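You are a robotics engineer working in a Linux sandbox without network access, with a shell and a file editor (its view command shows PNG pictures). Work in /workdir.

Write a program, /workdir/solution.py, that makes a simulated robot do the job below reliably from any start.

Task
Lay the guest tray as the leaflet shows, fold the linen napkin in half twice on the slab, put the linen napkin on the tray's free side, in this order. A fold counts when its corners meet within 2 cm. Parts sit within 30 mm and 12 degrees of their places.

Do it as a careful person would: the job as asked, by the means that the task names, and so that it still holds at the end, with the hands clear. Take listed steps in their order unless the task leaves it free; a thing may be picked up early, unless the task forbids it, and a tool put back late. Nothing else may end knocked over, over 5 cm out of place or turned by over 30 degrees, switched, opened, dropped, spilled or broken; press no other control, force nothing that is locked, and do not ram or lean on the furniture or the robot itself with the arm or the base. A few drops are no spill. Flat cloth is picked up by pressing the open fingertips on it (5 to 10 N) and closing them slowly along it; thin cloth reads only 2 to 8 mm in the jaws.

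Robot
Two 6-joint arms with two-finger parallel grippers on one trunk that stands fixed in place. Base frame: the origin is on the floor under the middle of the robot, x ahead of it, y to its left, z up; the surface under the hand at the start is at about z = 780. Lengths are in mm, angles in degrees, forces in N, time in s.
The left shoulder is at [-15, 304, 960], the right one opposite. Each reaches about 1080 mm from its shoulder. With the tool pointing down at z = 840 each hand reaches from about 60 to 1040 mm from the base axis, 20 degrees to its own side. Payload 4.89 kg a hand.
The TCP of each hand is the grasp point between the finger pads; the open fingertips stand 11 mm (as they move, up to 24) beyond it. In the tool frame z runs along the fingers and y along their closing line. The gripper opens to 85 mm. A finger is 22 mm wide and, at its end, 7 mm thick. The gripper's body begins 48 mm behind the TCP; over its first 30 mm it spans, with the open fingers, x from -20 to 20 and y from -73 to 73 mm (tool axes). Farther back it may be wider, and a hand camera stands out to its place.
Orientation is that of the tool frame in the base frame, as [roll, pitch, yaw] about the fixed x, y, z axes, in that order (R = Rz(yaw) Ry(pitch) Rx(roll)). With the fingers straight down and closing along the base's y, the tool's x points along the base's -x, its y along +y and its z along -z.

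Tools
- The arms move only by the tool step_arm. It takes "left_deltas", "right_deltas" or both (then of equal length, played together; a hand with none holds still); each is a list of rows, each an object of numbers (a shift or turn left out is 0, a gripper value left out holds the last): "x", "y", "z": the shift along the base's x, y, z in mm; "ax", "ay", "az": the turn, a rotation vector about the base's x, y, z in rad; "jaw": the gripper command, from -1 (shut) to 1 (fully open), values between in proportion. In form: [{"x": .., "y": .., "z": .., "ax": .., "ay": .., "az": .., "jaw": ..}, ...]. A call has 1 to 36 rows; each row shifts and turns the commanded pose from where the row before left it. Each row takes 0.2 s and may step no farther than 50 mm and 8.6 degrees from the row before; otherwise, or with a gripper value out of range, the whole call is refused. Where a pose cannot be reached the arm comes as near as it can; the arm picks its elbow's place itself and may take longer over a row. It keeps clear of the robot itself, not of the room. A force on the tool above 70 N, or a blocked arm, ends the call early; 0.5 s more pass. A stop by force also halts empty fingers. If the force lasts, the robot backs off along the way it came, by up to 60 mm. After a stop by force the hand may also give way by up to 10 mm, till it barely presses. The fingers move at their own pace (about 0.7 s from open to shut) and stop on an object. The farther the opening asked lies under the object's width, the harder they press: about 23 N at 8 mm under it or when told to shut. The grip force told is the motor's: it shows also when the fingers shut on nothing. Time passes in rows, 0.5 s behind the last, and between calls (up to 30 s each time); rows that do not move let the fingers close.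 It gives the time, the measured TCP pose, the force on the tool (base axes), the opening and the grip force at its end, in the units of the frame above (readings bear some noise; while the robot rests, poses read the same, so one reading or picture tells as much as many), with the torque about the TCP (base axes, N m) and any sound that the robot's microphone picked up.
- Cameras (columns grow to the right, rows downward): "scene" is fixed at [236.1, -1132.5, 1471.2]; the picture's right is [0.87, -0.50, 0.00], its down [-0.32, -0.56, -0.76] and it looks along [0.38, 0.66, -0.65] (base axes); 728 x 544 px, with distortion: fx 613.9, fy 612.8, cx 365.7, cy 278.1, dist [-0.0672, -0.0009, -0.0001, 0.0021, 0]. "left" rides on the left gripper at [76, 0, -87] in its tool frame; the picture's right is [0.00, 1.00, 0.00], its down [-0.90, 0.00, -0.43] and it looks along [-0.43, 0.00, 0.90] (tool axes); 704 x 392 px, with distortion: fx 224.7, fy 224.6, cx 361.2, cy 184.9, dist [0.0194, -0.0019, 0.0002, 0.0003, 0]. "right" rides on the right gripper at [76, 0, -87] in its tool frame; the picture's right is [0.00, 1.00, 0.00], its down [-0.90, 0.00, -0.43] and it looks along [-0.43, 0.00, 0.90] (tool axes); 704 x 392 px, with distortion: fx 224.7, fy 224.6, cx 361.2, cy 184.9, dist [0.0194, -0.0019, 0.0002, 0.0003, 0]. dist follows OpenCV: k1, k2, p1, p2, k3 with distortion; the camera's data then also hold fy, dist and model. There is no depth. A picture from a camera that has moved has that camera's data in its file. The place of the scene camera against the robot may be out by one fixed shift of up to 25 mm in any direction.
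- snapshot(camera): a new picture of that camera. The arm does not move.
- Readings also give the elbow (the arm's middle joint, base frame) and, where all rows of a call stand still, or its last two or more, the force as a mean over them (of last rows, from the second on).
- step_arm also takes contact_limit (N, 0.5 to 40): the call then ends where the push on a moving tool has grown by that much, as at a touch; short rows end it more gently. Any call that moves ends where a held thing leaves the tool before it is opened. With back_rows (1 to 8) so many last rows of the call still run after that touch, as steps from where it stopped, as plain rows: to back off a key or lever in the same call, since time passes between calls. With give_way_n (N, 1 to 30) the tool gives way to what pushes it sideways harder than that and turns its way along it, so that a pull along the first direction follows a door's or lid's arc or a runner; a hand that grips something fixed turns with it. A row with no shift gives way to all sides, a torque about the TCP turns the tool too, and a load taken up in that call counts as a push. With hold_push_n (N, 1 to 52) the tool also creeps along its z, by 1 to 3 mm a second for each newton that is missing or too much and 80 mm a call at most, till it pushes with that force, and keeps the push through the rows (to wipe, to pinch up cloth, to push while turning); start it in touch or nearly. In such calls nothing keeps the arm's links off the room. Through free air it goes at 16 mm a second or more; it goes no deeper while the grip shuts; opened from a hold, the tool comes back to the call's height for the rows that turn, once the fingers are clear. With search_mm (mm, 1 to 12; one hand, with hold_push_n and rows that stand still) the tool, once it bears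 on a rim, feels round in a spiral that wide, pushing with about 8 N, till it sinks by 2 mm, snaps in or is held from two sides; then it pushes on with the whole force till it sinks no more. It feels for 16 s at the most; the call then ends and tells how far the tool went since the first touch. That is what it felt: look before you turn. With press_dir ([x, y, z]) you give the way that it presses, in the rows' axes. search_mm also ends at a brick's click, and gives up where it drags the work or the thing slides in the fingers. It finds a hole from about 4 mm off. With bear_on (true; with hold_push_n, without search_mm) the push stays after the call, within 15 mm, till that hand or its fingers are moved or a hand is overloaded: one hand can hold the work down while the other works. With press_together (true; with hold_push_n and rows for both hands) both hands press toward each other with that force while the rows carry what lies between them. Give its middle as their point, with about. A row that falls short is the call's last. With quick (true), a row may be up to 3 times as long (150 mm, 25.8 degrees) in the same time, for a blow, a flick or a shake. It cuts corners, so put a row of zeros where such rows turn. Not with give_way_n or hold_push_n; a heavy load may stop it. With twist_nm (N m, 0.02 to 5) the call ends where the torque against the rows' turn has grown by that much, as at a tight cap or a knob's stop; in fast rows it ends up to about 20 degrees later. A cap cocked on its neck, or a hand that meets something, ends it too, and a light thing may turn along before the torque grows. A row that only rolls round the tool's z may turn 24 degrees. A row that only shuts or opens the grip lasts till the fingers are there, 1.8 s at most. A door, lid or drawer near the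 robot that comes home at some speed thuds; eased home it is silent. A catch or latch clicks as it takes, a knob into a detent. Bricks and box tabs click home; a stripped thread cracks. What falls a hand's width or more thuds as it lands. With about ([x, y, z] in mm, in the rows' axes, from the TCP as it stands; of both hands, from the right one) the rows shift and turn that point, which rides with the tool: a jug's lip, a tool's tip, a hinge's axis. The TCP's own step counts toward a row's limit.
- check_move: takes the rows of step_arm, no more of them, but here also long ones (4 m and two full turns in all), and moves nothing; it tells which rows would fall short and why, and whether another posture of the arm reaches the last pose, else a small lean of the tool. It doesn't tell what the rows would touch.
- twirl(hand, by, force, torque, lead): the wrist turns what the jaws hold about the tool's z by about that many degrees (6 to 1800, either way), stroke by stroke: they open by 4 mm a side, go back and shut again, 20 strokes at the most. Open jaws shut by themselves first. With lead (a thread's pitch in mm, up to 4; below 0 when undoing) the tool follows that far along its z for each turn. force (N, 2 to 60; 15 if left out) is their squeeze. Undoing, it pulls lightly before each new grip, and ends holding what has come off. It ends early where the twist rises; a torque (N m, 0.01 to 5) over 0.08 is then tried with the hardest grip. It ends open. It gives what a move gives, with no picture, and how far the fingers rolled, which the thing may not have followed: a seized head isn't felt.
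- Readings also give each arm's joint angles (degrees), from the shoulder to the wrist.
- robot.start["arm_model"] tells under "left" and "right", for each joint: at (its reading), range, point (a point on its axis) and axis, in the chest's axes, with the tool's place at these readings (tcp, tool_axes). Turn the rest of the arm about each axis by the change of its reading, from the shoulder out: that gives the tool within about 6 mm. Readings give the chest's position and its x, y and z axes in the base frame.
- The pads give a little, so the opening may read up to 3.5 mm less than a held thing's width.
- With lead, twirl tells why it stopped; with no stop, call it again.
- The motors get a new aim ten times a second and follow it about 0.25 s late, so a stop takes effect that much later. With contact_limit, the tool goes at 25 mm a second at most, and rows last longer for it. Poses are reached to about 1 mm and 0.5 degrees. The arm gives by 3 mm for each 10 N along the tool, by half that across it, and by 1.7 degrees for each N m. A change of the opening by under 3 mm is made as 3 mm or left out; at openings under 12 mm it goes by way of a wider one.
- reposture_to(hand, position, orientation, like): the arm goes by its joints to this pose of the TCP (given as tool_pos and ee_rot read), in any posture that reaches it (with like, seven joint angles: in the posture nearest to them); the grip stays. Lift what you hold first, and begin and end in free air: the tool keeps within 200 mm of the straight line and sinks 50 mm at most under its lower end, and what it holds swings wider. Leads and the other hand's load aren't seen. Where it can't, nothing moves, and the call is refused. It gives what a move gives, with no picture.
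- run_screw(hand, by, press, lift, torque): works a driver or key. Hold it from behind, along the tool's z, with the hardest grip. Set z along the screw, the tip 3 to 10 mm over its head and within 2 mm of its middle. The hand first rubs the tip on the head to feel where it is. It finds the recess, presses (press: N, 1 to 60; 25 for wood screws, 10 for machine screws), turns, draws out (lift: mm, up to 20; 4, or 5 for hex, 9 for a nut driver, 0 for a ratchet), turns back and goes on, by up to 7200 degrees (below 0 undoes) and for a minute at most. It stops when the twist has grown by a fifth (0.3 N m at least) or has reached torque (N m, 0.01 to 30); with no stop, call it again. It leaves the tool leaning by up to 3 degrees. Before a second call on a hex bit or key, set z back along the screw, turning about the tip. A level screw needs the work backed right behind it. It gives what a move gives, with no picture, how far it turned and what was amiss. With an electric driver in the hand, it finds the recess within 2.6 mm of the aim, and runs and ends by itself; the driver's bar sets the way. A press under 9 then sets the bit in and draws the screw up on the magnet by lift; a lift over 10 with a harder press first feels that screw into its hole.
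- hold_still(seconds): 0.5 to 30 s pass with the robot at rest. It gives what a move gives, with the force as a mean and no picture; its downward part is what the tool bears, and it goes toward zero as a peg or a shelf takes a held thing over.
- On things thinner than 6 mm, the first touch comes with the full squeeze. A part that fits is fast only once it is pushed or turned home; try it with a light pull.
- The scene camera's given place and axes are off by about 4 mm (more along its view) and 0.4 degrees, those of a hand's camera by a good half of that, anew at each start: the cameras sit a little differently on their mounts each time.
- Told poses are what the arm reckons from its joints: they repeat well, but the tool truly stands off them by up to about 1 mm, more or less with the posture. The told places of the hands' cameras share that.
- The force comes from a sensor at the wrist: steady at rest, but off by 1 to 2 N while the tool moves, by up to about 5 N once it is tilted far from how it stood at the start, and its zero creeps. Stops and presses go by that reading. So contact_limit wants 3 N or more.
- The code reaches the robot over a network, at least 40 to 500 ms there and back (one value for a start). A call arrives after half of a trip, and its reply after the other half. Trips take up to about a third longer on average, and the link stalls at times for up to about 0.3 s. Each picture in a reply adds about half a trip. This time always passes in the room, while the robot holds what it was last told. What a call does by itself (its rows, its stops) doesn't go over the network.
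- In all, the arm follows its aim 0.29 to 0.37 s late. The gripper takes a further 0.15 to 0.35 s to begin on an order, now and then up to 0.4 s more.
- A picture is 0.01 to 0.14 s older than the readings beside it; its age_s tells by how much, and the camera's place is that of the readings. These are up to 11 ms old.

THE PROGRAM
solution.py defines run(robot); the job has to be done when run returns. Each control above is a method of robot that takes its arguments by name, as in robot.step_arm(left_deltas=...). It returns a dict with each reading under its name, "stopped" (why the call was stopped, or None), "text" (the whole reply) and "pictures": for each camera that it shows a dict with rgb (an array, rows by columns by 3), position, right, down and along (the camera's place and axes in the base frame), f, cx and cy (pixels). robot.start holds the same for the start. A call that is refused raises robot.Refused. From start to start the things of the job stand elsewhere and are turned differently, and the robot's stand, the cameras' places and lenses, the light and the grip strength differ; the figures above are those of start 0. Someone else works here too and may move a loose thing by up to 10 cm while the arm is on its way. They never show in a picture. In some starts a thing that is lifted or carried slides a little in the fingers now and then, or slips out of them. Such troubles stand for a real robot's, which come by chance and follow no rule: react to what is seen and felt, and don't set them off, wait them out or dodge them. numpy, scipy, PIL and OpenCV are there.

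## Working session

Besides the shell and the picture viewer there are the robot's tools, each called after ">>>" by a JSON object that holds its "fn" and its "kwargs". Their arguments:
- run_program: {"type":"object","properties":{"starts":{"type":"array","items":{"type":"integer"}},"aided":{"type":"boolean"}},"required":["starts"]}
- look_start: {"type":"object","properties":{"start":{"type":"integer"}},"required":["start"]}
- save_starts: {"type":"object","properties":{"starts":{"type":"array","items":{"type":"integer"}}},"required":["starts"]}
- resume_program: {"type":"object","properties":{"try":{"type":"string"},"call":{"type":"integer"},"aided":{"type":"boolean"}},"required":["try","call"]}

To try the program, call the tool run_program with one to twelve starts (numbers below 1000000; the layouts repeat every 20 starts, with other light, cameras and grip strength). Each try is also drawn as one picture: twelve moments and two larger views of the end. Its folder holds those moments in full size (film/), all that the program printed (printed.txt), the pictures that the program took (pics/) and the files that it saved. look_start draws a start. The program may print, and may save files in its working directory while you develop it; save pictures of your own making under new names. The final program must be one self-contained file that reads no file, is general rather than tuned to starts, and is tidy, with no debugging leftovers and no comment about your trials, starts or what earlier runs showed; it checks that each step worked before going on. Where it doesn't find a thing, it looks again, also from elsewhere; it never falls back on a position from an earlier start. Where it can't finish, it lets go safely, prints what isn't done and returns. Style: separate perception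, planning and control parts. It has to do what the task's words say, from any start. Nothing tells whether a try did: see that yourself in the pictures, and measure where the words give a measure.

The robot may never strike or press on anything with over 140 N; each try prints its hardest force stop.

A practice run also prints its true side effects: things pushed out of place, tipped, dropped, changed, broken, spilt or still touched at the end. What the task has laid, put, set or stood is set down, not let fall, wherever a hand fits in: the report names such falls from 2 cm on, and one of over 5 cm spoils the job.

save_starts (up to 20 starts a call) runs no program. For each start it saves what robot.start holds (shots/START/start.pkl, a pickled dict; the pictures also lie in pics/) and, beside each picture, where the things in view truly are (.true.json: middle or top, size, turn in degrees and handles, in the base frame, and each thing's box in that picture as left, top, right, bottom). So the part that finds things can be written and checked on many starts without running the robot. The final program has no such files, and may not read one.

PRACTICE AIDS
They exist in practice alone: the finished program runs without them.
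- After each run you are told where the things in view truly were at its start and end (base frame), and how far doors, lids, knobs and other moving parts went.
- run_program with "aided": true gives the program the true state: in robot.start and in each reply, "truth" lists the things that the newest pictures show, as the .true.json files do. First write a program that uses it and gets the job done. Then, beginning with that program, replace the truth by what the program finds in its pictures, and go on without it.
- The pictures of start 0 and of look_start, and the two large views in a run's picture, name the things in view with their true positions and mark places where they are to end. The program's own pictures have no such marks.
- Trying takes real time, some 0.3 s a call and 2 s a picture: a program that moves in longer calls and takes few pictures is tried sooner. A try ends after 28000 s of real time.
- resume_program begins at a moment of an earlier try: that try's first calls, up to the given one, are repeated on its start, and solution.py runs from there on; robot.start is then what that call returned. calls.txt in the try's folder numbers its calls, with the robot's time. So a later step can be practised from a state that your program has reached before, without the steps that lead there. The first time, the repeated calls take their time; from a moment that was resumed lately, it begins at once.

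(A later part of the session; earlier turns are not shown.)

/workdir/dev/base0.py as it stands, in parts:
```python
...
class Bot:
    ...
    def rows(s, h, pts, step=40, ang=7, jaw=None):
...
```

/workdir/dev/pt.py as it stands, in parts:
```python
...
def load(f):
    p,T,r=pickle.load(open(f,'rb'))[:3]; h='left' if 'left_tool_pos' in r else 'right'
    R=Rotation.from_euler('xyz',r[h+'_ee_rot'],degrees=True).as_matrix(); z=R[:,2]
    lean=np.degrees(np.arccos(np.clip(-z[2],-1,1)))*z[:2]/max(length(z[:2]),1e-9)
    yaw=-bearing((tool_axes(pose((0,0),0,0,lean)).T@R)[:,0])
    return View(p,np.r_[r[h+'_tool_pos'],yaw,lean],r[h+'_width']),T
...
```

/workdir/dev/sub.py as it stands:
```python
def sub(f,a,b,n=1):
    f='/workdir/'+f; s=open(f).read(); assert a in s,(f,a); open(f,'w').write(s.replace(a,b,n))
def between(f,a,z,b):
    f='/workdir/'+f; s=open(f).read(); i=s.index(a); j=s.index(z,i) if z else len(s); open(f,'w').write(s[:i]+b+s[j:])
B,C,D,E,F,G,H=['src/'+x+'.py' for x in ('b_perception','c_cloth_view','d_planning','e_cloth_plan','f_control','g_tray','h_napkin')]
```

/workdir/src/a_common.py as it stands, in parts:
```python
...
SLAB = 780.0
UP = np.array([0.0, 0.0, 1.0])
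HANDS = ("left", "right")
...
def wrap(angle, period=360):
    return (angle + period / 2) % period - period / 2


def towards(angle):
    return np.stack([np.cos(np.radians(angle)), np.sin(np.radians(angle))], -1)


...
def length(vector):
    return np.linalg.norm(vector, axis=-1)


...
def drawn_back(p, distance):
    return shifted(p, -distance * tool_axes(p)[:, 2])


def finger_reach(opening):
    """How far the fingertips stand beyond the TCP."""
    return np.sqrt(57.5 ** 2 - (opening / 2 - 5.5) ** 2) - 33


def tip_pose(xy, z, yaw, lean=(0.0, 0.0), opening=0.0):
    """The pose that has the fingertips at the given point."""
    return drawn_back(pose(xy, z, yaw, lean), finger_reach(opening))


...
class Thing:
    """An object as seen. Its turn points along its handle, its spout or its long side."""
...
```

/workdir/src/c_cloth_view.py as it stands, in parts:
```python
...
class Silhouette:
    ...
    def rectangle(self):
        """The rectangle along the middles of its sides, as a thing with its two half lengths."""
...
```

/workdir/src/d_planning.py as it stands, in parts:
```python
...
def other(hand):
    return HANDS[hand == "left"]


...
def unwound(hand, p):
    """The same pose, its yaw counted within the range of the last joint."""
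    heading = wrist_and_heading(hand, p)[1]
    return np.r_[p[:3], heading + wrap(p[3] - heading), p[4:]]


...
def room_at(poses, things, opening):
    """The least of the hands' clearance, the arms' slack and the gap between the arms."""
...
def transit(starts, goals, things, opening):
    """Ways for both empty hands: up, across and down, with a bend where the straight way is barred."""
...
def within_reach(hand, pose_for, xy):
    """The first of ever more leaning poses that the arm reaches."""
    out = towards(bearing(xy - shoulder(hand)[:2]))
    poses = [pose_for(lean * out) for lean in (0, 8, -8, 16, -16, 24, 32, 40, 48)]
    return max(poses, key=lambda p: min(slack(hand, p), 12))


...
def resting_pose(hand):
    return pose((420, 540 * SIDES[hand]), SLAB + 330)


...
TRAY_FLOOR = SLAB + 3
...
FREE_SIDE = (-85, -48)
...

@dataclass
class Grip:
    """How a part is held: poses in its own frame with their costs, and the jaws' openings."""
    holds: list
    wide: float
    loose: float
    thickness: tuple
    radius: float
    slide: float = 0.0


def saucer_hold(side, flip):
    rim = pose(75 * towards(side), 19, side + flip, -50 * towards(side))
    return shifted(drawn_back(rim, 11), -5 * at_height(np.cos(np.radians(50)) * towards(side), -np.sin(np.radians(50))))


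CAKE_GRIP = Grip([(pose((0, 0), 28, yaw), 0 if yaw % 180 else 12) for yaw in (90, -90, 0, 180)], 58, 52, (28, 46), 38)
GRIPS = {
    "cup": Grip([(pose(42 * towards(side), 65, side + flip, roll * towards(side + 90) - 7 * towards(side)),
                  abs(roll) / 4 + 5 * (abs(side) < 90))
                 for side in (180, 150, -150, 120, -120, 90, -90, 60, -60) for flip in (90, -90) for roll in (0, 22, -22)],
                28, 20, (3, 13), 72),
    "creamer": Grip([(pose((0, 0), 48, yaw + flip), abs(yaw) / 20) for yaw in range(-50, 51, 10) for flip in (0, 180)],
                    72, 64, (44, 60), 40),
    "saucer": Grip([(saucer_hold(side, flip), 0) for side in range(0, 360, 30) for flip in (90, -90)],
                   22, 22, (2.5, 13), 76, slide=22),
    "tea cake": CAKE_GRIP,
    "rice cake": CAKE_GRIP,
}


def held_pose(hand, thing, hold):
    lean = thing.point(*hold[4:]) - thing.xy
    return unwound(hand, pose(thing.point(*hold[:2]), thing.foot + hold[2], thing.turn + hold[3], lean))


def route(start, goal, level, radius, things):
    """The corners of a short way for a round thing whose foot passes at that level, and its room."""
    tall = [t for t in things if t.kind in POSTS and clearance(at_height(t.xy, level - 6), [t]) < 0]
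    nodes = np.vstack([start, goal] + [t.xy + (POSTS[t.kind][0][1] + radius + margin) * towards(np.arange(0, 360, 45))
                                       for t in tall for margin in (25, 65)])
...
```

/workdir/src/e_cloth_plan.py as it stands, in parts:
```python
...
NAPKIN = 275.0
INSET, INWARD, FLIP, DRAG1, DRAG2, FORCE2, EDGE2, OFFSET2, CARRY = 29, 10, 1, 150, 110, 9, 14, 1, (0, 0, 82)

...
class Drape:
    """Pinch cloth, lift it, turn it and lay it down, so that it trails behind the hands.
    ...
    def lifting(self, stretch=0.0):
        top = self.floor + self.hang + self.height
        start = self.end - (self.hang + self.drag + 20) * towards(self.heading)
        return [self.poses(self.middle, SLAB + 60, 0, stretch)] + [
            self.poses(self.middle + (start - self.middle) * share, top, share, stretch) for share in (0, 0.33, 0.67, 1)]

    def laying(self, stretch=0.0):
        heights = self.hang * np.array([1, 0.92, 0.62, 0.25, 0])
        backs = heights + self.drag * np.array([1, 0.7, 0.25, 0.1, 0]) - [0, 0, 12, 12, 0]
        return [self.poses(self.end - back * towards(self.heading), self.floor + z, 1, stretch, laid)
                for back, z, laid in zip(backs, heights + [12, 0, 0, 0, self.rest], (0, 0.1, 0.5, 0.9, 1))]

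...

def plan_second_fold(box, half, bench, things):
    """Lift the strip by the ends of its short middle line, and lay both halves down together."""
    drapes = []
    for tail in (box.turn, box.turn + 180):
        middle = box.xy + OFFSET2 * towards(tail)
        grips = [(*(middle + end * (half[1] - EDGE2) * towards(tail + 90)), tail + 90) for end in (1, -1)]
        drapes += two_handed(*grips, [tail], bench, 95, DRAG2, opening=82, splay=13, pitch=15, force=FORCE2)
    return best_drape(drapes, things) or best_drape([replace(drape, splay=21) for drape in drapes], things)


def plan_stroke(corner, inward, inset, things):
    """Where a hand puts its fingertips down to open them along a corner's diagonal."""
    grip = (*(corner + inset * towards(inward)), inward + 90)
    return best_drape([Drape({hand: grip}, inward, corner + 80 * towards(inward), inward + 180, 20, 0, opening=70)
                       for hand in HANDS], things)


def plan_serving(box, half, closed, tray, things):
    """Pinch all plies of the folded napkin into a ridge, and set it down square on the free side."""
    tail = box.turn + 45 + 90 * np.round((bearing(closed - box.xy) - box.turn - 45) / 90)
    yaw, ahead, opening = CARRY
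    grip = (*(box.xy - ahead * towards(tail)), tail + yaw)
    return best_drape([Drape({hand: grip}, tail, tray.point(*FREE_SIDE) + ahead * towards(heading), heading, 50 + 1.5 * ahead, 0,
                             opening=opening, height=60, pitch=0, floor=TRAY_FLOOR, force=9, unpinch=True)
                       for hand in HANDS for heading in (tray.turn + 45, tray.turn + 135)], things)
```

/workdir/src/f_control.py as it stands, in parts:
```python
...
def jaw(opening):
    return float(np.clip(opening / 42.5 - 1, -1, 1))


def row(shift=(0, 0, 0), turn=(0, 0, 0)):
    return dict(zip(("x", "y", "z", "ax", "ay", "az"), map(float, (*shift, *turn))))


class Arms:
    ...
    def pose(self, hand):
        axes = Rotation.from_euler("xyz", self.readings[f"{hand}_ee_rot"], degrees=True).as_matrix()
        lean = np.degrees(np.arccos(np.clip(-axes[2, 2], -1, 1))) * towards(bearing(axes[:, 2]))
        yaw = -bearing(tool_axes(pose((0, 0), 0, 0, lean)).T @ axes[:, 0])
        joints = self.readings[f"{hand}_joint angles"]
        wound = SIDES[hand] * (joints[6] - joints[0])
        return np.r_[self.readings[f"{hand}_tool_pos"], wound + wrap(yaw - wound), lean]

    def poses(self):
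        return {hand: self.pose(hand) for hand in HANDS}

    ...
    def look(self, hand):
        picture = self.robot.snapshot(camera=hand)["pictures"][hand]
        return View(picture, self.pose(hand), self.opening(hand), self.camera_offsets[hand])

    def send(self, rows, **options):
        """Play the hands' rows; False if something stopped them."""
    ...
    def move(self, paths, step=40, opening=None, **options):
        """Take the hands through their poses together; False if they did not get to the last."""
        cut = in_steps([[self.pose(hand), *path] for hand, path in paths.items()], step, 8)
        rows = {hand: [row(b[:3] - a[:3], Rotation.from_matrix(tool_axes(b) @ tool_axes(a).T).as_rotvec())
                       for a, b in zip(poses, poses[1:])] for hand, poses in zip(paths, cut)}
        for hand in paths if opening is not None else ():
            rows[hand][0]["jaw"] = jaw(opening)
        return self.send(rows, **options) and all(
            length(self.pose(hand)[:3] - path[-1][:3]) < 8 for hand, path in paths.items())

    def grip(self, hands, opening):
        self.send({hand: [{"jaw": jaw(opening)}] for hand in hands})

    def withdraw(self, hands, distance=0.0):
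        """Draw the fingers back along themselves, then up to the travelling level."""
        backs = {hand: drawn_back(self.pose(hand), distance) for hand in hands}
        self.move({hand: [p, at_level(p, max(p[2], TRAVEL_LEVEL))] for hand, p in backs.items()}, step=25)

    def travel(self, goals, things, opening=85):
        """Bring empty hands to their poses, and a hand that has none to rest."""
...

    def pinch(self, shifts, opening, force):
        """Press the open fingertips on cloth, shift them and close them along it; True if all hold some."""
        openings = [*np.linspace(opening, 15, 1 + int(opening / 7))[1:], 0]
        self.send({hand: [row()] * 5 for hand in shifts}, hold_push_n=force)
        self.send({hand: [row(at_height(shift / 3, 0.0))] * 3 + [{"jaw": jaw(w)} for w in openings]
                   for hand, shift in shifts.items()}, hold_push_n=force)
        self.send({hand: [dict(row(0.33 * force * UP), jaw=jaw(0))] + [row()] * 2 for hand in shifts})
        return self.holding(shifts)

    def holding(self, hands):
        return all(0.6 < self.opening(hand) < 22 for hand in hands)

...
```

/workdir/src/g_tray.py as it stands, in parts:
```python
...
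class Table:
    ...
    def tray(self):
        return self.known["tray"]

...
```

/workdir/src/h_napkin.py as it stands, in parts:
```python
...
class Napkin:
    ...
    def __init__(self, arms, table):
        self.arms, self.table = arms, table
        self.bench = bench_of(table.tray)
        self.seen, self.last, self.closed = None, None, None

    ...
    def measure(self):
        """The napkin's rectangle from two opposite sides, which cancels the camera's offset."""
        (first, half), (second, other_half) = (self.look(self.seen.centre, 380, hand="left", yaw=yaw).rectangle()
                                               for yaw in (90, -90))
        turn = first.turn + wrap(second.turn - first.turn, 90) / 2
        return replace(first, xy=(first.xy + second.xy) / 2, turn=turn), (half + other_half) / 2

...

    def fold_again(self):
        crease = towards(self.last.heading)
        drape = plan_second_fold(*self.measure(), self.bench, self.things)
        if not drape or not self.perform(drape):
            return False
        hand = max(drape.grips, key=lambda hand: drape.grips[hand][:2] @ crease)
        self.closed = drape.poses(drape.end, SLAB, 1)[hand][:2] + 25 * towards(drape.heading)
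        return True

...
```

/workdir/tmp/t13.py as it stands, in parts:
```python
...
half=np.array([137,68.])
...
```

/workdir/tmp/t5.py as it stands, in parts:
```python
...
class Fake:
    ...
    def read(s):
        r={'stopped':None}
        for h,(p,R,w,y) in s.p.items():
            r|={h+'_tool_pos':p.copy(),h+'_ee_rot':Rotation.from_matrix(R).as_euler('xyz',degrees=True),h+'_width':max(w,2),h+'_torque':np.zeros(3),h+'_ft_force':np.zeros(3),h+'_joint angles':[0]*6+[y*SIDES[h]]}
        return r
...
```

```bash
cd /workdir && sed -n 748,760p runs/043_start40/solution.py; for s in 40 41 42 43 44 45 46 47 48 49 50 51; do head -1 runs/043_start$s/log.txt | cut -c1-140; grep -h -E "  pinch" runs/043_start$s/log.txt | sed -E 's/.*pinch (\[[^]]*\]).*/\1/' | tr '\n' ' '; echo; done; python dev/tk.py 047 | cut -c1-170
```

```text
def tip_grip(tip, partner=None):
    """Where and how a tip of the cloth is pinched."""
    if STYLE == "edge" and partner is not None:
        along = bearing(partner.xy - tip.xy)
        return (*(tip.xy + 45 * towards(along) + 15 * towards(along + 90 * np.sign(wrap(tip.inward - along)))), along + 90)
    if STYLE in ("radial", "edge"):
        return (*(tip.xy + 40 * towards(tip.inward)), tip.inward)
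    return (*(tip.xy + (35 if STYLE == "deep" else 15) * towards(tip.inward)), tip.inward + 90)


def plan_hang(tips, bench, things):
    """Lift the cloth by the first tip that a hand can take, and draw it out on the bench."""
    for tip in tips:
[0] variant 4 {'STYLE': 'across', 'UNPINCH': False, 'CARRY_STYLE': 'across'} 043_start40
[2.0] [2.0, 2.0] [1.7, 2.4] [2.0, 2.0] [2.4] [4.1] 
[0] variant 2 {'STYLE': 'radial', 'UNPINCH': True, 'CARRY_STYLE': 'radial'} 043_start41
[1.7] [1.7, 2.0] [2.0, 2.0] [7.2, 2.0] [2.0, 6.4] [2.9] [1.7, 2.9] [2.0, 5.2] [5.2, 1.7] 
[0] variant 9 {'STYLE': 'deep', 'UNPINCH': True, 'CARRY_STYLE': 'across'} 043_start42
[2.0] [2.0, 2.0] [0.3, 1.7] [1.7, 2.0] [2.0, 2.0] [2.5] 
[0] variant 5 {'STYLE': 'deep', 'UNPINCH': False, 'CARRY_STYLE': 'across'} 043_start43
[2.1] [4.4, 2.1] [0.0, 2.3] [0.0, 6.1] [0.0, 2.3] [2.7] [2.1, 3.1] [0.8, 7.1] [0.0, 4.8] 
[0] variant 1 {'STYLE': 'deep', 'UNPINCH': True, 'CARRY_STYLE': 'radial'} 043_start44
[1.6] [2.0, 1.6] [2.0, 2.0] [69.6] 
[0] variant 8 {'STYLE': 'across', 'UNPINCH': True, 'CARRY_STYLE': 'across'} 043_start45
[2.0] [2.0, 1.6] [1.6, 1.6] [6.8, 2.0] [5.9] [2.0] 
[0] variant 6 {'STYLE': 'radial', 'UNPINCH': False, 'CARRY_STYLE': 'across'} 043_start46
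[0.0] [0.7] [1.5] [1.1, 4.1] [3.7, 4.8] [1.9, 3.3] [2.2, 4.1] [4.1] [4.4, 4.8] 
[0] variant 10 {'STYLE': 'radial', 'UNPINCH': True, 'CARRY_STYLE': 'across'} 043_start47
[0.7] [1.7] [1.7, 1.7] [2.0, 1.7] [2.0, 2.0] [0.7, 2.0] [2.4] [2.0, 2.4] [4.4, 6.1] 
[0] variant 11 {'STYLE': 'edge', 'UNPINCH': True, 'CARRY_STYLE': 'across'} 043_start48
[1.5] [1.5, 2.0] [2.0, 2.0] [2.4, 8.0] [2.4, 7.1] [2.4] [4.3, 4.1] [3.6] [2.4, 2.8] 
[0] variant 0 {'STYLE': 'across', 'UNPINCH': True, 'CARRY_STYLE': 'radial'} 043_start49
[1.9] [4.5, 1.6] [1.6, 1.6] [1.6, 1.6] [8.8, 0.0] 
[0] variant 3 {'STYLE': 'edge', 'UNPINCH': True, 'CARRY_STYLE': 'radial'} 043_start50
[1.5] [1.5, 1.5] [2.0, 2.0] [2.0, 2.0] [5.6] [5.2] 
[0] variant 7 {'STYLE': 'edge', 'UNPINCH': False, 'CARRY_STYLE': 'across'} 043_start51
[1.9] [1.9, 1.5] [7.2, 7.6] [1.9, 2.3] [2.3, 2.3] [2.3] [3.0, 2.3] [1.9, 8.4] [6.8, 8.4] 
60 30 12 r before 31,-1,-5 | pinch 12,-2,-1 | hang 9,-4,-12 | laid 14,-2,-4 | down 14,-2,-1 | open 11,1,-1 | diag 340
60 30 12 l before 11,-34,19 | pinch 11,-31,17 | hang 4,-35,15 | laid 7,-34,16 | down 7,-34,17 | open 19,-41,17 | diag 226
60 30 12 r before 30,-1,-4 | pinch 8,-0,-2 | hang 17,-2,-7 | laid 17,-2,-7 | down 21,-0,-3 | open 31,-5,-22 | diag 373
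60 30 12 l before 32,-1,-3 | pinch 13,-1,-1 | hang 10,0,-13 | laid 10,0,-13 | down 10,-1,-12 | open 47,-1,-23 | diag 352
61 27 10 l before 7,9,-4 | pinch 16,13,-1 | hang 10,17,-13 | laid 13,16,-4 | down 13,16,-3 | open 19,8,-1 | diag 261
61 27 10 r before 27,3,-4 | pinch 10,4,-2 | hang 12,5,-7 | laid 12,4,-3 | down 12,4,-2 | open 6,-1,10 | diag 373
61 27 10 r before 31,-0,-5 | pinch 5,-2,-2 | hang 7,-3,-5 | laid 7,-3,-3 | down 7,-3,-2 | open 35,-2,-1 | diag 383
61 27 10 l before 3,-10,-4 | pinch -1,-17,-3 | hang 0,-17,-2 | laid 0,-17,-2 | down -0,-16,-2 | open 8,-13,-2 | diag 282
62 27 14 r before 29,-1,-4 | pinch 12,-3,-1 | hang 10,-3,-11 | laid 13,-2,-4 | down 14,-2,-1 | open 33,-3,-1 | diag 387
62 27 14 l before 30,3,-4 | pinch 7,3,-1 | hang 10,-3,-8 | laid 12,-3,-4 | down 13,-3,-1 | open 1,30,1 | diag 385
63 30 16 r before 17,-13,-5 | pinch 1,-13,-1 | hang 1,-12,-6 | laid 1,-12,-6 | down -0,-12,-7 | open 29,-8,-25 | diag 248
63 30 16 l before 35,1,-4 | pinch 11,0,-1 | hang 8,-135,-197 | laid 8,-135,-197 | down -210,-113,-23 | open -210,-112,-22 | diag 62
63 30 16 l before 16,-21,-4 | pinch 26,-31,-1 | hang 8,-13,-49 | laid 34,-11,-5 | down 34,-12,-0 | open 61,-7,0 | diag 238
63 30 16 r before 24,25,-0 | pinch 9,25,1 | hang -5,23,-8 | laid -8,21,-5 | down -8,21,-3 | open 14,17,4 | diag 302
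63 30 16 r before 32,9,-5 | pinch 15,8,0 | hang 10,8,-14 | laid 14,6,-5 | down 16,7,-1 | open 36,8,0 | diag 252
63 30 16 l before 7,22,10 | pinch -0,30,19 | hang -1,29,18 | laid -1,28,18 | down -1,29,17 | open -17,28,14 | diag 298
64 30 16 r before 31,-3,0 | pinch 13,-4,1 | hang 9,-3,-12 | laid 14,-3,-4 | down 15,-3,1 | open 39,-3,1 | diag 381
64 30 16 l before 30,-33,6 | pinch 5,-38,1 | hang -1,-38,-5 | laid 4,-39,-2 | down 5,-38,2 | open 42,-37,2 | diag 256
64 30 16 r before 33,-1,-2 | pinch 8,-1,-0 | hang 26,17,-6 | laid 18,23,8 | down 12,23,13 | open 39,11,-0 | diag 390
64 30 16 l before 31,-2,-3 | pinch 12,-2,-1 | hang 11,-3,-10 | laid 14,-3,-5 | down 14,-2,-0 | open 17,12,1 | diag 374
65 33 16 r before 36,10,-3 | pinch 20,8,0 | hang 15,10,-14 | laid 15,10,-14 | down 15,9,-12 | open 9,3,-22 | diag 323
65 33 16 l before 15,19,-4 | pinch 1,20,-2 | hang 1,30,-63 | laid 1,30,-63 | down -39,26,-22 | open -39,26,-23 | diag 283
65 33 16 r before 36,0,-4 | pinch 14,1,-1 | hang 3,27,-35 | laid 10,31,-4 | down 9,30,-1 | open 25,18,-0 | diag 367
65 33 16 l before 37,-2,-4 | pinch 18,-3,0 | hang 11,-3,-15 | laid 17,-3,-5 | down 19,-3,0 | open 33,-7,-1 | diag 347
65 33 16 r before 36,-16,-4 | pinch 25,-13,-0 | hang 21,-6,10 | laid 24,-9,6 | down 24,-10,2 | open 47,-9,0 | diag 341
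65 33 16 l before 6,-20,-4 | pinch 16,-29,-1 | hang 5,-26,-25 | laid 12,-34,-4 | down 14,-34,1 | open 3,-23,1 | diag 198
66 30 12 r before 31,-2,-3 | pinch 12,-2,-1 | hang 9,-1,-12 | laid 14,-1,-4 | down 15,-1,-0 | open 38,-1,-0 | diag 351
66 30 12 l before 34,-5,-4 | pinch 13,-11,-1 | hang 10,-13,-10 | laid 12,-15,-4 | down 12,-16,-1 | open 37,-15,-1 | diag 355
67 33 16 r before 37,-2,-4 | pinch 17,-1,1 | hang 13,-2,-11 | laid 17,-1,-4 | down 18,-1,0 | open 42,-2,1 | diag 363
67 33 16 l before 37,2,-3 | pinch 14,1,-0 | hang 13,-12,-20 | laid -6,-16,-6 | down -5,-16,-1 | open -30,-16,-1 | diag 344
68 33 12 r before 32,-2,-5 | pinch 14,-1,-2 | hang 9,-3,-14 | laid 15,-1,-4 | down 17,-2,-1 | open 33,-6,-1 | diag 374
68 33 12 r before 38,-2,-5 | pinch 23,5,-2 | hang 28,13,-13 | laid 19,13,10 | down 17,13,11 | open 22,-6,-0 | diag 376
68 33 12 l before 34,1,-4 | pinch 17,-1,-1 | hang 11,-5,-17 | laid 18,-3,-4 | down 18,-3,-1 | open 37,1,0 | diag 379
69 30 12 r before 33,-2,-4 | pinch 15,-3,-0 | hang 9,-3,-13 | laid 9,-3,-13 | down 9,-3,-12 | open 26,-12,-24 | diag 297
69 30 12 l before 35,0,-4 | pinch 14,0,-1 | hang 14,-190,-185 | laid 14,-190,-185 | down -153,-22,-23 | open -153,-22,-24 | diag 147
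69 30 12 r before 29,3,-4 | pinch 12,3,-1 | hang 5,3,-10 | laid 9,3,-4 | down 10,3,-1 | open 29,3,-1 | diag 326
69 30 12 l before 14,-42,-4 | pinch 14,-40,2 | hang 10,-43,-0 | laid 10,-43,0 | down 11,-43,2 | open -12,-42,1 | diag 326
69 30 12 l before 31,0,-1 | pinch 25,-3,-1 | hang -111,-171,-209 | laid -267,-46,6 | down -268,-47,9 | open -307,-52,9 | diag 264
69 30 12 r before 32,-2,-4 | pinch 12,-4,-1 | hang 6,-5,-13 | laid 11,-6,-4 | down 12,-6,-1 | open 30,-4,-1 | diag 315
69 30 12 l before 33,1,-3 | pinch 11,1,-1 | hang 27,-11,-10 | laid 27,-12,8 | down 22,-14,16 | open 42,-3,-1 | diag 381
69 30 12 r before 33,0,-3 | pinch 13,2,-1 | hang 12,-0,-9 | laid 14,-0,-5 | down 15,-1,0 | open 30,-1,-1 | diag 362
70 30 12 l before 33,-5,-4 | pinch 17,-10,-2 | hang 26,-11,-19 | laid 29,-11,-5 | down 29,-11,-3 | open 47,-9,-2 | diag 386
70 30 12 r before 36,-3,-3 | pinch 16,0,-3 | hang 7,-4,-16 | laid 15,1,-5 | down 16,0,-4 | open 13,17,-2 | diag 358
71 27 10 l before 6,7,-4 | pinch 0,1,1 | hang 0,1,-0 | laid -1,1,0 | down -0,0,1 | open 10,-9,1 | diag 306
71 27 10 r before 7,28,-3 | pinch 1,24,11 | hang -6,13,-40 | laid -9,24,-0 | down -8,23,-1 | open -2,20,3 | diag 327
71 27 10 r before 32,-2,-5 | pinch 16,8,-2 | hang 26,15,-13 | laid 27,15,-4 | down 27,15,-1 | open 35,-3,-1 | diag 380
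71 27 10 l before 7,-8,-5 | pinch 0,-4,-1 | hang -1,-7,-1 | laid -0,-7,-1 | down -0,-7,-1 | open 13,-14,-1 | diag 309
71 27 10 l before 34,-2,-4 | pinch 11,-3,-0 | hang 6,2,-16 | laid 15,-1,-6 | down 13,-3,-0 | open 42,-3,-0 | diag 391
71 27 10 r before 29,6,-5 | pinch 9,6,-0 | hang 6,7,-6 | laid 8,6,-4 | down 9,6,-0 | open 8,2,1 | diag 306
71 27 10 l before 30,2,-3 | pinch 9,1,-0 | hang -142,-179,-209 | laid -142,-179,-209 | down -245,2,-23 | open -245,2,-24 | diag 59
71 27 10 r before 30,-4,-4 | pinch 11,-4,-0 | hang 6,-3,-10 | laid 6,-3,-10 | down 6,-3,-8 | open 7,-6,-25 | diag 262
```

```bash
cd /workdir && cat > tmp/f3.py <<'EOF'
import sys,pickle,glob,re; sys.path.insert(0,'/workdir/dev')
exec(open('/workdir/src/a_common.py').read()); np.set_printoptions(precision=0,suppress=True,linewidth=220)
for b in sys.argv[1:]:
  for f in sorted(glob.glob(f'/workdir/runs/{b}_start*/events.pkl')):
    ev=pickle.load(open(f,'rb')); hist=[[] for _ in range(4)]; C=None; n=0; out=''
    idx=[i for i,e in enumerate(ev) if e[1]=='DRAPE']+[len(ev)]
    for a,z in zip(idx,idx[1:]):
        D=ev[a][4]; es=[e for e in ev[a+1:z] if e[3]]
        if not es: continue
        C=np.array(es[0][3],float)
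        if ev[a][3]=='spread':
            n+=1
            for h,g in D['grips'].items():
                d=length(C[:,:2]-g[:2])
                if d.min()<55: hist[d.argmin()].append(f'{n}{h[0]}')
            for e in es:
                if e[1]=='iron' and len(e[2])==1:
                    (p,r,w),=e[2].values()
                    if p[2]<800 and w>65: hist[length(np.array(e[3])[:,:2]-p[:2]).argmin()].append('i')
        elif ev[a][3]=='fold_once':
            cw=np.sign(np.cross(np.r_[C[1,:2]-C[0,:2],0],np.r_[C[2,:2]-C[1,:2],0])[2])
            for e in es:
                if len(e[2])==2 and e[1]=='fold_once':
                    tips=np.array([np.array(p)+Rotation.from_euler('xyz',r,degrees=True).as_matrix()[:,2]*finger_reach(w) for p,r,w in e[2].values()])
                    if tips[0,2]>890 and max(w for _,_,w in e[2].values())<12: H=np.array(e[3],float); hang=tips[:,2].mean()-H[:,2]; nn=(tips[0]-tips[1])/length(tips[0]-tips[1]); side=abs((H-tips.mean(0))@nn); off=(H-tips.mean(0))@np.cross(UP,nn)
            print(f.split('/')[3],'face',cw,'|'.join(f" {k}:{','.join(hist[k]):9s} z{C[k,2]-781:.0f} hang {hang[k]:.0f} side {side[k]:.0f} off {off[k]:.0f} " for k in range(4)))
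EOF
python tmp/f3.py 045 046 047
```

```text
045_start60 face 1.0  0:          z0 hang 126 side 136 off 6 | 1:2r,3r,4r  z0 hang 123 side 132 off 5 | 2:2l,3l,4l,i z2 hang 122 side 137 off -5 | 3:1r        z2 hang 122 side 135 off 2 
045_start61 face 1.0  0:3r        z3 hang 121 side 133 off 4 | 1:2r,i      z0 hang 119 side 124 off -1 | 2:          z0 hang 119 side 134 off 8 | 3:1r,3l,i   z2 hang 114 side 127 off 11 
045_start65 face 1.0  0:3r        z0 hang 121 side 129 off -2 | 1:2r,i      z0 hang 120 side 122 off -1 | 2:2l        z0 hang 125 side 135 off -3 | 3:1r,3l,i   z0 hang 113 side 126 off 2 
045_start68 face 1.0  0:3r        z0 hang 123 side 135 off 0 | 1:2r,i      z0 hang 121 side 128 off -3 | 2:2l,i      z0 hang 120 side 135 off 4 | 3:1r,3l     z3 hang 121 side 137 off 6 
045_start69 face 1.0  0:i         z0 hang 124 side 140 off 15 | 1:2r,i      z2 hang 123 side 132 off 1 | 2:2l        z0 hang 122 side 140 off 5 | 3:1r        z4 hang 119 side 133 off 4 
046_start60 face 1.0  0:          z0 hang 125 side 133 off -9 | 1:2r        z1 hang 117 side 131 off -15 | 2:2l,i      z0 hang 118 side 139 off -9 | 3:1r,i      z0 hang 121 side 134 off -1 
046_start62 face 1.0  0:4l,i      z2 hang 123 side 134 off 11 | 1:2l,4r,i,i,i z0 hang 124 side 133 off 4 | 2:3r        z0 hang 117 side 133 off 0 | 3:1r,3l,i   z3 hang 123 side 135 off -3 
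046_start64 face 1.0  0:          z2 hang 125 side 135 off -3 | 1:2r,i      z2 hang 113 side 133 off -18 | 2:2l,i      z0 hang 124 side 135 off -4 | 3:1r,i      z0 hang 123 side 136 off 6 
046_start65 face 1.0  0:3l        z2 hang 123 side 134 off 8 | 1:2r,3r,i,i z0 hang 116 side 135 off 2 | 2:          z2 hang 122 side 135 off -0 | 3:1r        z0 hang 123 side 134 off 3 
046_start66 face 1.0  0:          z0 hang 122 side 139 off -8 | 1:2r        z1 hang 110 side 131 off -10 | 2:2l,i,i,i  z0 hang 125 side 133 off -11 | 3:1r,i      z0 hang 117 side 131 off -11 
046_start67 face 1.0  0:3r,i      z0 hang 123 side 140 off 4 | 1:2r,i,i,i,i,i,i z1 hang 121 side 132 off -6 | 2:2l,i      z0 hang 121 side 138 off -7 | 3:1r,i,3l   z2 hang 123 side 132 off 3 
046_start69 face 1.0  0:          z0 hang 122 side 135 off 6 | 1:2r,i      z2 hang 117 side 132 off -10 | 2:2l,i      z0 hang 123 side 139 off 8 | 3:1r,i      z5 hang 121 side 136 off 12 
046_start70 face 1.0  0:3l,i      z7 hang 120 side 130 off -12 | 1:2l,i,i    z0 hang 118 side 134 off 4 | 2:2r,i      z0 hang 119 side 131 off -6 | 3:1r,3r,i,i z0 hang 120 side 133 off -7 
047_start60 face 1.0  0:3r,i      z2 hang 124 side 138 off 6 | 1:2r,i      z2 hang 124 side 135 off -13 | 2:2l        z8 hang 122 side 135 off -10 | 3:1r,3l,i   z7 hang 120 side 133 off 6 
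047_start62 face 1.0  0:          z4 hang 125 side 134 off -0 | 1:2r        z0 hang 119 side 135 off -16 | 2:2l        z0 hang 125 side 133 off -9 | 3:1r        z0 hang 125 side 135 off -8 
047_start64 face 1.0  0:3r        z0 hang 118 side 140 off -14 | 1:2r,3l,i   z1 hang 124 side 128 off -7 | 2:2l        z2 hang 125 side 134 off 7 | 3:1r,i      z2 hang 116 side 132 off 25 
047_start66 face 1.0  0:          z0 hang 124 side 136 off -8 | 1:2r,i      z3 hang 117 side 132 off -16 | 2:2l,i      z0 hang 124 side 129 off 2 | 3:1r,i      z0 hang 112 side 125 off 1 
047_start67 face 1.0  0:          z5 hang 120 side 129 off 21 | 1:2r,3r,i   z5 hang 113 side 128 off -24 | 2:2l,3l,i   z0 hang 122 side 130 off 6 | 3:1r        z5 hang 119 side 128 off 8 
047_start68 face 1.0  0:3r,4r,i   z1 hang 120 side 133 off -20 | 1:2r,4l     z0 hang 121 side 134 off 0 | 2:          z8 hang 125 side 134 off 15 | 3:1r,3l,i   z5 hang 122 side 133 off 3 
047_start69 face -1.0  0:          z0 hang 124 side 133 off 7 | 1:2r,3r,4l  z2 hang 111 side 122 off 22 | 2:2l,3l,5l,6l,7l z2 hang 122 side 137 off -9 | 3:1r,4r,5r,7r z3 hang 120 side 131 off -18 
047_start70 face 1.0  0:3l,i      z7 hang 122 side 136 off -13 | 1:2l        z0 hang 121 side 136 off 3 | 2:2r,i      z2 hang 124 side 133 off 1 | 3:1r,3r,i   z2 hang 120 side 134 off -2 
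```

```bash
cd /workdir
grep -E "DONE|DRAPE|LAID|calibrated" runs/047_start62/log.txt | cut -c1-200; awk '$0 ~ /^ *(9[0-9]|1[0-4][0-9])[ .:]/' runs/047_start62/calls.txt | cut -c1-110 | head -70
```

```text
[14] calibrated left [-1.3 -1.9 -0. ] [396.1  28.7] -94 s1.00 err [ 1.1 -0.3] 0 tilt 0
[25] calibrated right [3.  1.9 0. ] [395.1  28.5] -94 s1.00 err [ 0.1 -0.5] 0 tilt 0
[55] LAID cup 1 [-95.8  84.2] -178
[85] LAID saucer [ 84.6 -52.1] 91
[88] DRAPE spread {'right': [353.0, -653.0, 2.0]} tail -88 end [445.  198.2] head 125 hang 345 room [20.  18.9]
[131] DRAPE spread {'right': [571.0, -33.0, 37.0], 'left': [599.0, 93.0, -107.0]} tail 165 end [660.2 113.2] head 0 hang 238 room [19.8 16.9]
[176] DONE iron True [[435, -48, 785], [709, -23, 781], [683, 246, 781], [411, 224, 781]]
[176] DONE spread None [[435, -48, 785], [709, -23, 781], [683, 246, 781], [411, 224, 781]]
[186] DRAPE fold_once {'left': [551.0, 217.0, -85.0], 'right': [572.0, -16.0, -85.0]} tail 365 end [539.5 113.2] head 180 hang 116 room [20. 17.]
[219] DONE fold_once True [[663, -24, 781], [664, -22, 783], [664, 248, 782], [663, 252, 781]]
[229] DRAPE fold_again {'left': [543.0, 115.0, 0.0], 'right': [650.0, 115.0, 180.0]} tail 90 end [540.  113.2] head 180 hang 95 room [20.  1.]
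[268] DONE fold_again True [[639, 56, 782], [620, 46, 781], [632, 45, 782], [637, 46, 781]]
[268] DRAPE serve {'right': [591.0, 105.0, -46.0]} tail 134 end [ 397. -272.] head -46 hang 72 room [20.  19.2]
[308] DONE serve True [[441, -317, 784], [444, -296, 785], [440, -323, 784], [445, -321, 784]]
90 237.6 s step_arm
91 239.4 s step_arm
92 246.9 s step_arm
93 248.3 s step_arm
94 249.7 s step_arm
95 253.4 s step_arm
96 257.5 s step_arm
97 259.5 s step_arm
98 261.3 s step_arm
99 265.6 s step_arm
100 265.8 s snapshot
101 268.1 s step_arm
102 268.2 s snapshot
103 273.3 s step_arm
104 274.9 s step_arm
105 276.6 s step_arm
106 282.6 s step_arm
107 283.9 s step_arm
108 285.9 s step_arm
109 290.3 s step_arm
110 292.8 s step_arm
111 294.6 s step_arm
112 301.5 s step_arm
113 303.3 s step_arm
114 305.6 s step_arm
115 305.8 s snapshot
116 308.1 s step_arm
117 308.2 s snapshot
118 311.3 s step_arm
```

```bash
cd /workdir && cp -r src tmp/src_047 && python - <<'EOF'
exec(open('dev/sub.py').read())
sub(E,"INSET, INWARD, FLIP, DRAG1, DRAG2, FORCE2, EDGE2, OFFSET2, CARRY = 29, 10, 1, 150, 110, 9, 14, 1, (0, 0, 82)",
"INSET, INWARD, FLIP, DRAG1 = 30, 14, 1, 150\nHUMP, DEPTH, ASIDE, LANDING, SHORT, ARC = (76, 44), 22, 18, 25, 26, 1.0")
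between(E,"def plan_second_fold","def plan_stroke",'''@dataclass
class Scoop:
    """Take a hem by its faces: one hand pushes up a hump, and the other slides a finger under it.

    The edge lies on the hem and points into the cloth; a flip turns a hand the other way round.
    """
    hand: str
    edge: Thing
    flip: float
    helper_flip: float
    opening: float = 44

    @property
    def yaw(self):
        return unwound(self.hand, pose(self.edge.xy, SLAB, self.edge.turn + 90 + self.flip))[3]

    def holding(self, depth, z, pitch, opening=0.0):
        return tip_pose(self.edge.point(depth, 0), SLAB + z, self.yaw, pitch * towards(self.edge.turn), opening)

    def taking(self):
        under = self.holding(DEPTH, 23, 45, self.opening)
        return [drawn_back(under, 60), under]

    def humping(self, z):
        hand, point, inward = other(self.hand), self.edge.point(76, 0), towards(self.edge.turn)
        yaw = unwound(hand, pose(point, SLAB, self.edge.turn + self.helper_flip))[3]
        return within_reach(hand, lambda more: tip_pose(point, SLAB + z, yaw, (more @ inward - 10) * inward, HUMP[0]), point)

    def turning_over(self, far):
        """The arc that lays the held hem on the far one."""
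        radius = far / 2 - SHORT
        return [self.holding(far / 2 + radius * along, radius * up, pitch) for along, up, pitch in (
            (-0.78, 0.5, 42), (-0.42, 0.8, 28), (0, 0.94, 8), (0.45 * ARC, 0.8 * ARC, -0.4 * LANDING),
            (0.8 * ARC, 0.52 * ARC, -0.8 * LANDING), (0.96, 0.27, -LANDING), (1, 0.09, -LANDING))]

    def room(self, way, things):
        """The least room while the hem is taken, and on the holding hand's further way."""
        both = [{self.hand: p, other(self.hand): self.humping(z)} for p, z in zip(self.taking() * 2, (3, 3, 70, 70))]
        return min(room_at(poses, things, 70 if len(poses) > 1 else 0) for poses in both + [{self.hand: p} for p in way])


def scoops_at(edge):
    return [Scoop(hand, edge, *flips) for hand in HANDS for flips in product((0, 180), repeat=2)]


def roomiest(plans):
    """Of (room, ...) options the rest of the one with the most room; None if none has any."""
    room, *plan = max(plans, key=lambda plan: plan[0])
    return plan if room > 0 else None


def plan_second_fold(box, half, crease, things):
    """Take the strip's left end, nearer to the open side than to the crease, and lay it on the right one."""
    inward = box.turn + 180 * (towards(box.turn)[1] > 0)
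    aside = -ASIDE * np.sign(towards(inward + 90) @ towards(crease))
    edge = Thing("napkin", Thing("napkin", box.xy, inward).point(-half[0], aside), inward)
    ways = [(scoop, scoop.turning_over(2 * half[0])) for scoop in scoops_at(edge)]
    return roomiest([(scoop.room(way, things), scoop, way) for scoop, way in ways])


''')
between(E,"def plan_serving",None,'''def plan_serving(box, half, outward, crease, tray, things):
    """Take the hems across from the spine, and lay the napkin on the free side with its spine to the left."""
    axis = int(abs(wrap(outward - box.turn, 180)) > 45)
    inward = outward + 180 + wrap(box.turn - outward, 90)
    aside = -ASIDE * np.sign(towards(inward + 90) @ towards(crease))
    edge = Thing("napkin", Thing("napkin", box.xy, inward).point(-half[axis], aside), inward)
    end = tray.point(*np.add(FREE_SIDE, (half[axis] - SHORT, -aside)))
    plans = []
    for scoop in scoops_at(edge):
        drape = Drape({scoop.hand: (*edge.point(DEPTH, 0), scoop.yaw)}, inward, end, tray.turn, 2 * half[axis] - DEPTH, 30,
                      height=45, pitch=15, floor=TRAY_FLOOR, rest=9)
        way = [scoop.holding(DEPTH + 15, 70, 30)] + [poses[scoop.hand] for poses in drape.lifting()[1:] + drape.laying()]
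        plans.append((scoop.room(way, things), scoop, way))
    return roomiest(plans)

''')
sub(F,'''    def holding(self, hands):''','''    def gather(self, hand, first, last, force=8):
        """Press the open fingertips on cloth and close them part of the way, which raises a hump."""
        self.send({hand: [row()] * 5}, hold_push_n=force)
        self.send({hand: [{"jaw": jaw(w)} for w in np.linspace(first, last, 6)[1:]] + [row()] * 3}, hold_push_n=force)

    def holding(self, hands):''')
sub(F,'''    def pinch(self''','''    def retire(self, hand, things):
        """Bring an empty hand to rest while the other stays."""
        self.move(transit(self.poses(), {hand: resting_pose(hand)}, things, 85)[0], opening=85)

    def pinch(self''')
sub(F,'''        for hand in paths if opening is not None else ():
            rows[hand][0]["jaw"] = jaw(opening)''','''        for hand in paths if opening is not None else ():
            rows[hand][0]["jaw"] = jaw(opening)''')
between(H,"    def fold_again","def run",'''    def carry_by_hem(self, scoop, way):
        """Take a hem by its faces, carry it along the way and let go; False if it was not held throughout."""
        arms, hand, helper = self.arms, scoop.hand, other(scoop.hand)
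        ready, under = scoop.taking()
        arms.travel({hand: ready, helper: scoop.humping(70)}, self.things, HUMP[0])
        arms.grip([hand], scoop.opening)
        arms.move({helper: [scoop.humping(8)]}, step=20)
        arms.gather(helper, *HUMP)
        arms.move({hand: [under]}, step=12)
        arms.grip([hand], 0)
        arms.withdraw([helper], 40)
        arms.retire(helper, self.things)
        held = arms.holding([hand]) and arms.move({hand: way}, step=16) and arms.holding([hand])
        arms.grip([hand], 24)
        arms.withdraw([hand], 40)
        return held

    def fold_again(self):
        self.crease = self.last.heading
        plan = plan_second_fold(*self.measure(), self.crease, self.things)
        if not plan:
            return False
        held = self.carry_by_hem(*plan)
        self.hems = plan[0].edge.turn
        self.look(plan[0].edge.point(200, 0))
        return held

    def serve(self):
        plan = plan_serving(*self.seen.rectangle(), self.hems, self.crease, self.table.tray, self.things)
        if not plan:
            return False
        held = self.carry_by_hem(*plan)
        self.look(self.table.tray.point(*FREE_SIDE))
        return held


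''')
sub(H,"self.seen, self.last, self.closed = None, None, None","self.seen, self.last, self.crease, self.hems = None, None, None, None")
EOF
cat tmp/t13.py | head -30; sed -n 1,12p tmp/t5.py; grep -n " 21[0-9]\.\| 22[0-9]\." runs/047_start62/calls.txt
```

```text
exec(open('dev/pt.py').read()); exec(''.join(open(f'src/{n}').read() for n in ('d_planning.py','e_cloth_plan.py')))
half=np.array([137,68.])
for txy in ((400,-210),(500,-210),(603,-210),(603,-409),(400,-410)):
    tray=Thing('tray',np.array(txy,float),-90); things=[tray,replace(tray,kind='surroundings'),Thing('leaflet',tray.point(-100,278),-90)]+[Thing(n.rstrip(' 12'),tray.point(*uv),-90+t,783) for n,(uv,t) in LEAFLET.items()]
    B=bench_of(tray); out=[]
    for turn in (65,90,115):
      for dx in (-20,25):
        box=Thing('n',B+(dx,0),turn); r=[]
        for splay in (13,18,24):
            drapes=[]
            for tail in (box.turn, box.turn + 180):
                middle = box.xy + 8 * towards(tail)
                grips = [(*(middle + end * (half[1] - 14) * towards(tail + 90)), tail + 90) for end in (1, -1)]
                drapes += two_handed(*grips, [tail], B, 95, 110, opening=82, splay=splay, pitch=15, force=9)
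            d=best_drape(drapes,things); r.append((round(d.merit(things)[0]),d.heading) if d else None)
        print(txy,turn,dx,r)
exec(open('dev/pt.py').read()); exec(''.join(open(f'src/{n}').read() for n in ('d_planning.py','e_cloth_plan.py','f_control.py','g_tray.py','h_napkin.py')))
class Fake:
    class Refused(Exception): pass
    def __init__(s):
        s.p={h:[resting_pose(h)[:3],tool_axes(resting_pose(h)),85,0.] for h in HANDS}; s.start=s.read(); s.t=0
    def read(s):
        r={'stopped':None}
        for h,(p,R,w,y) in s.p.items():
            r|={h+'_tool_pos':p.copy(),h+'_ee_rot':Rotation.from_matrix(R).as_euler('xyz',degrees=True),h+'_width':max(w,2),h+'_torque':np.zeros(3),h+'_ft_force':np.zeros(3),h+'_joint angles':[0]*6+[y*SIDES[h]]}
        return r
    def step_arm(s,**k):
        for h in HANDS:
80:80 210.7 s step_arm
81:81 212.2 s step_arm
82:82 214.0 s step_arm
83:83 219.4 s step_arm
84:84 219.5 s snapshot
85:85 223.0 s step_arm
86:86 223.1 s snapshot
87:87 229.0 s step_arm
88:88 229.2 s snapshot
```

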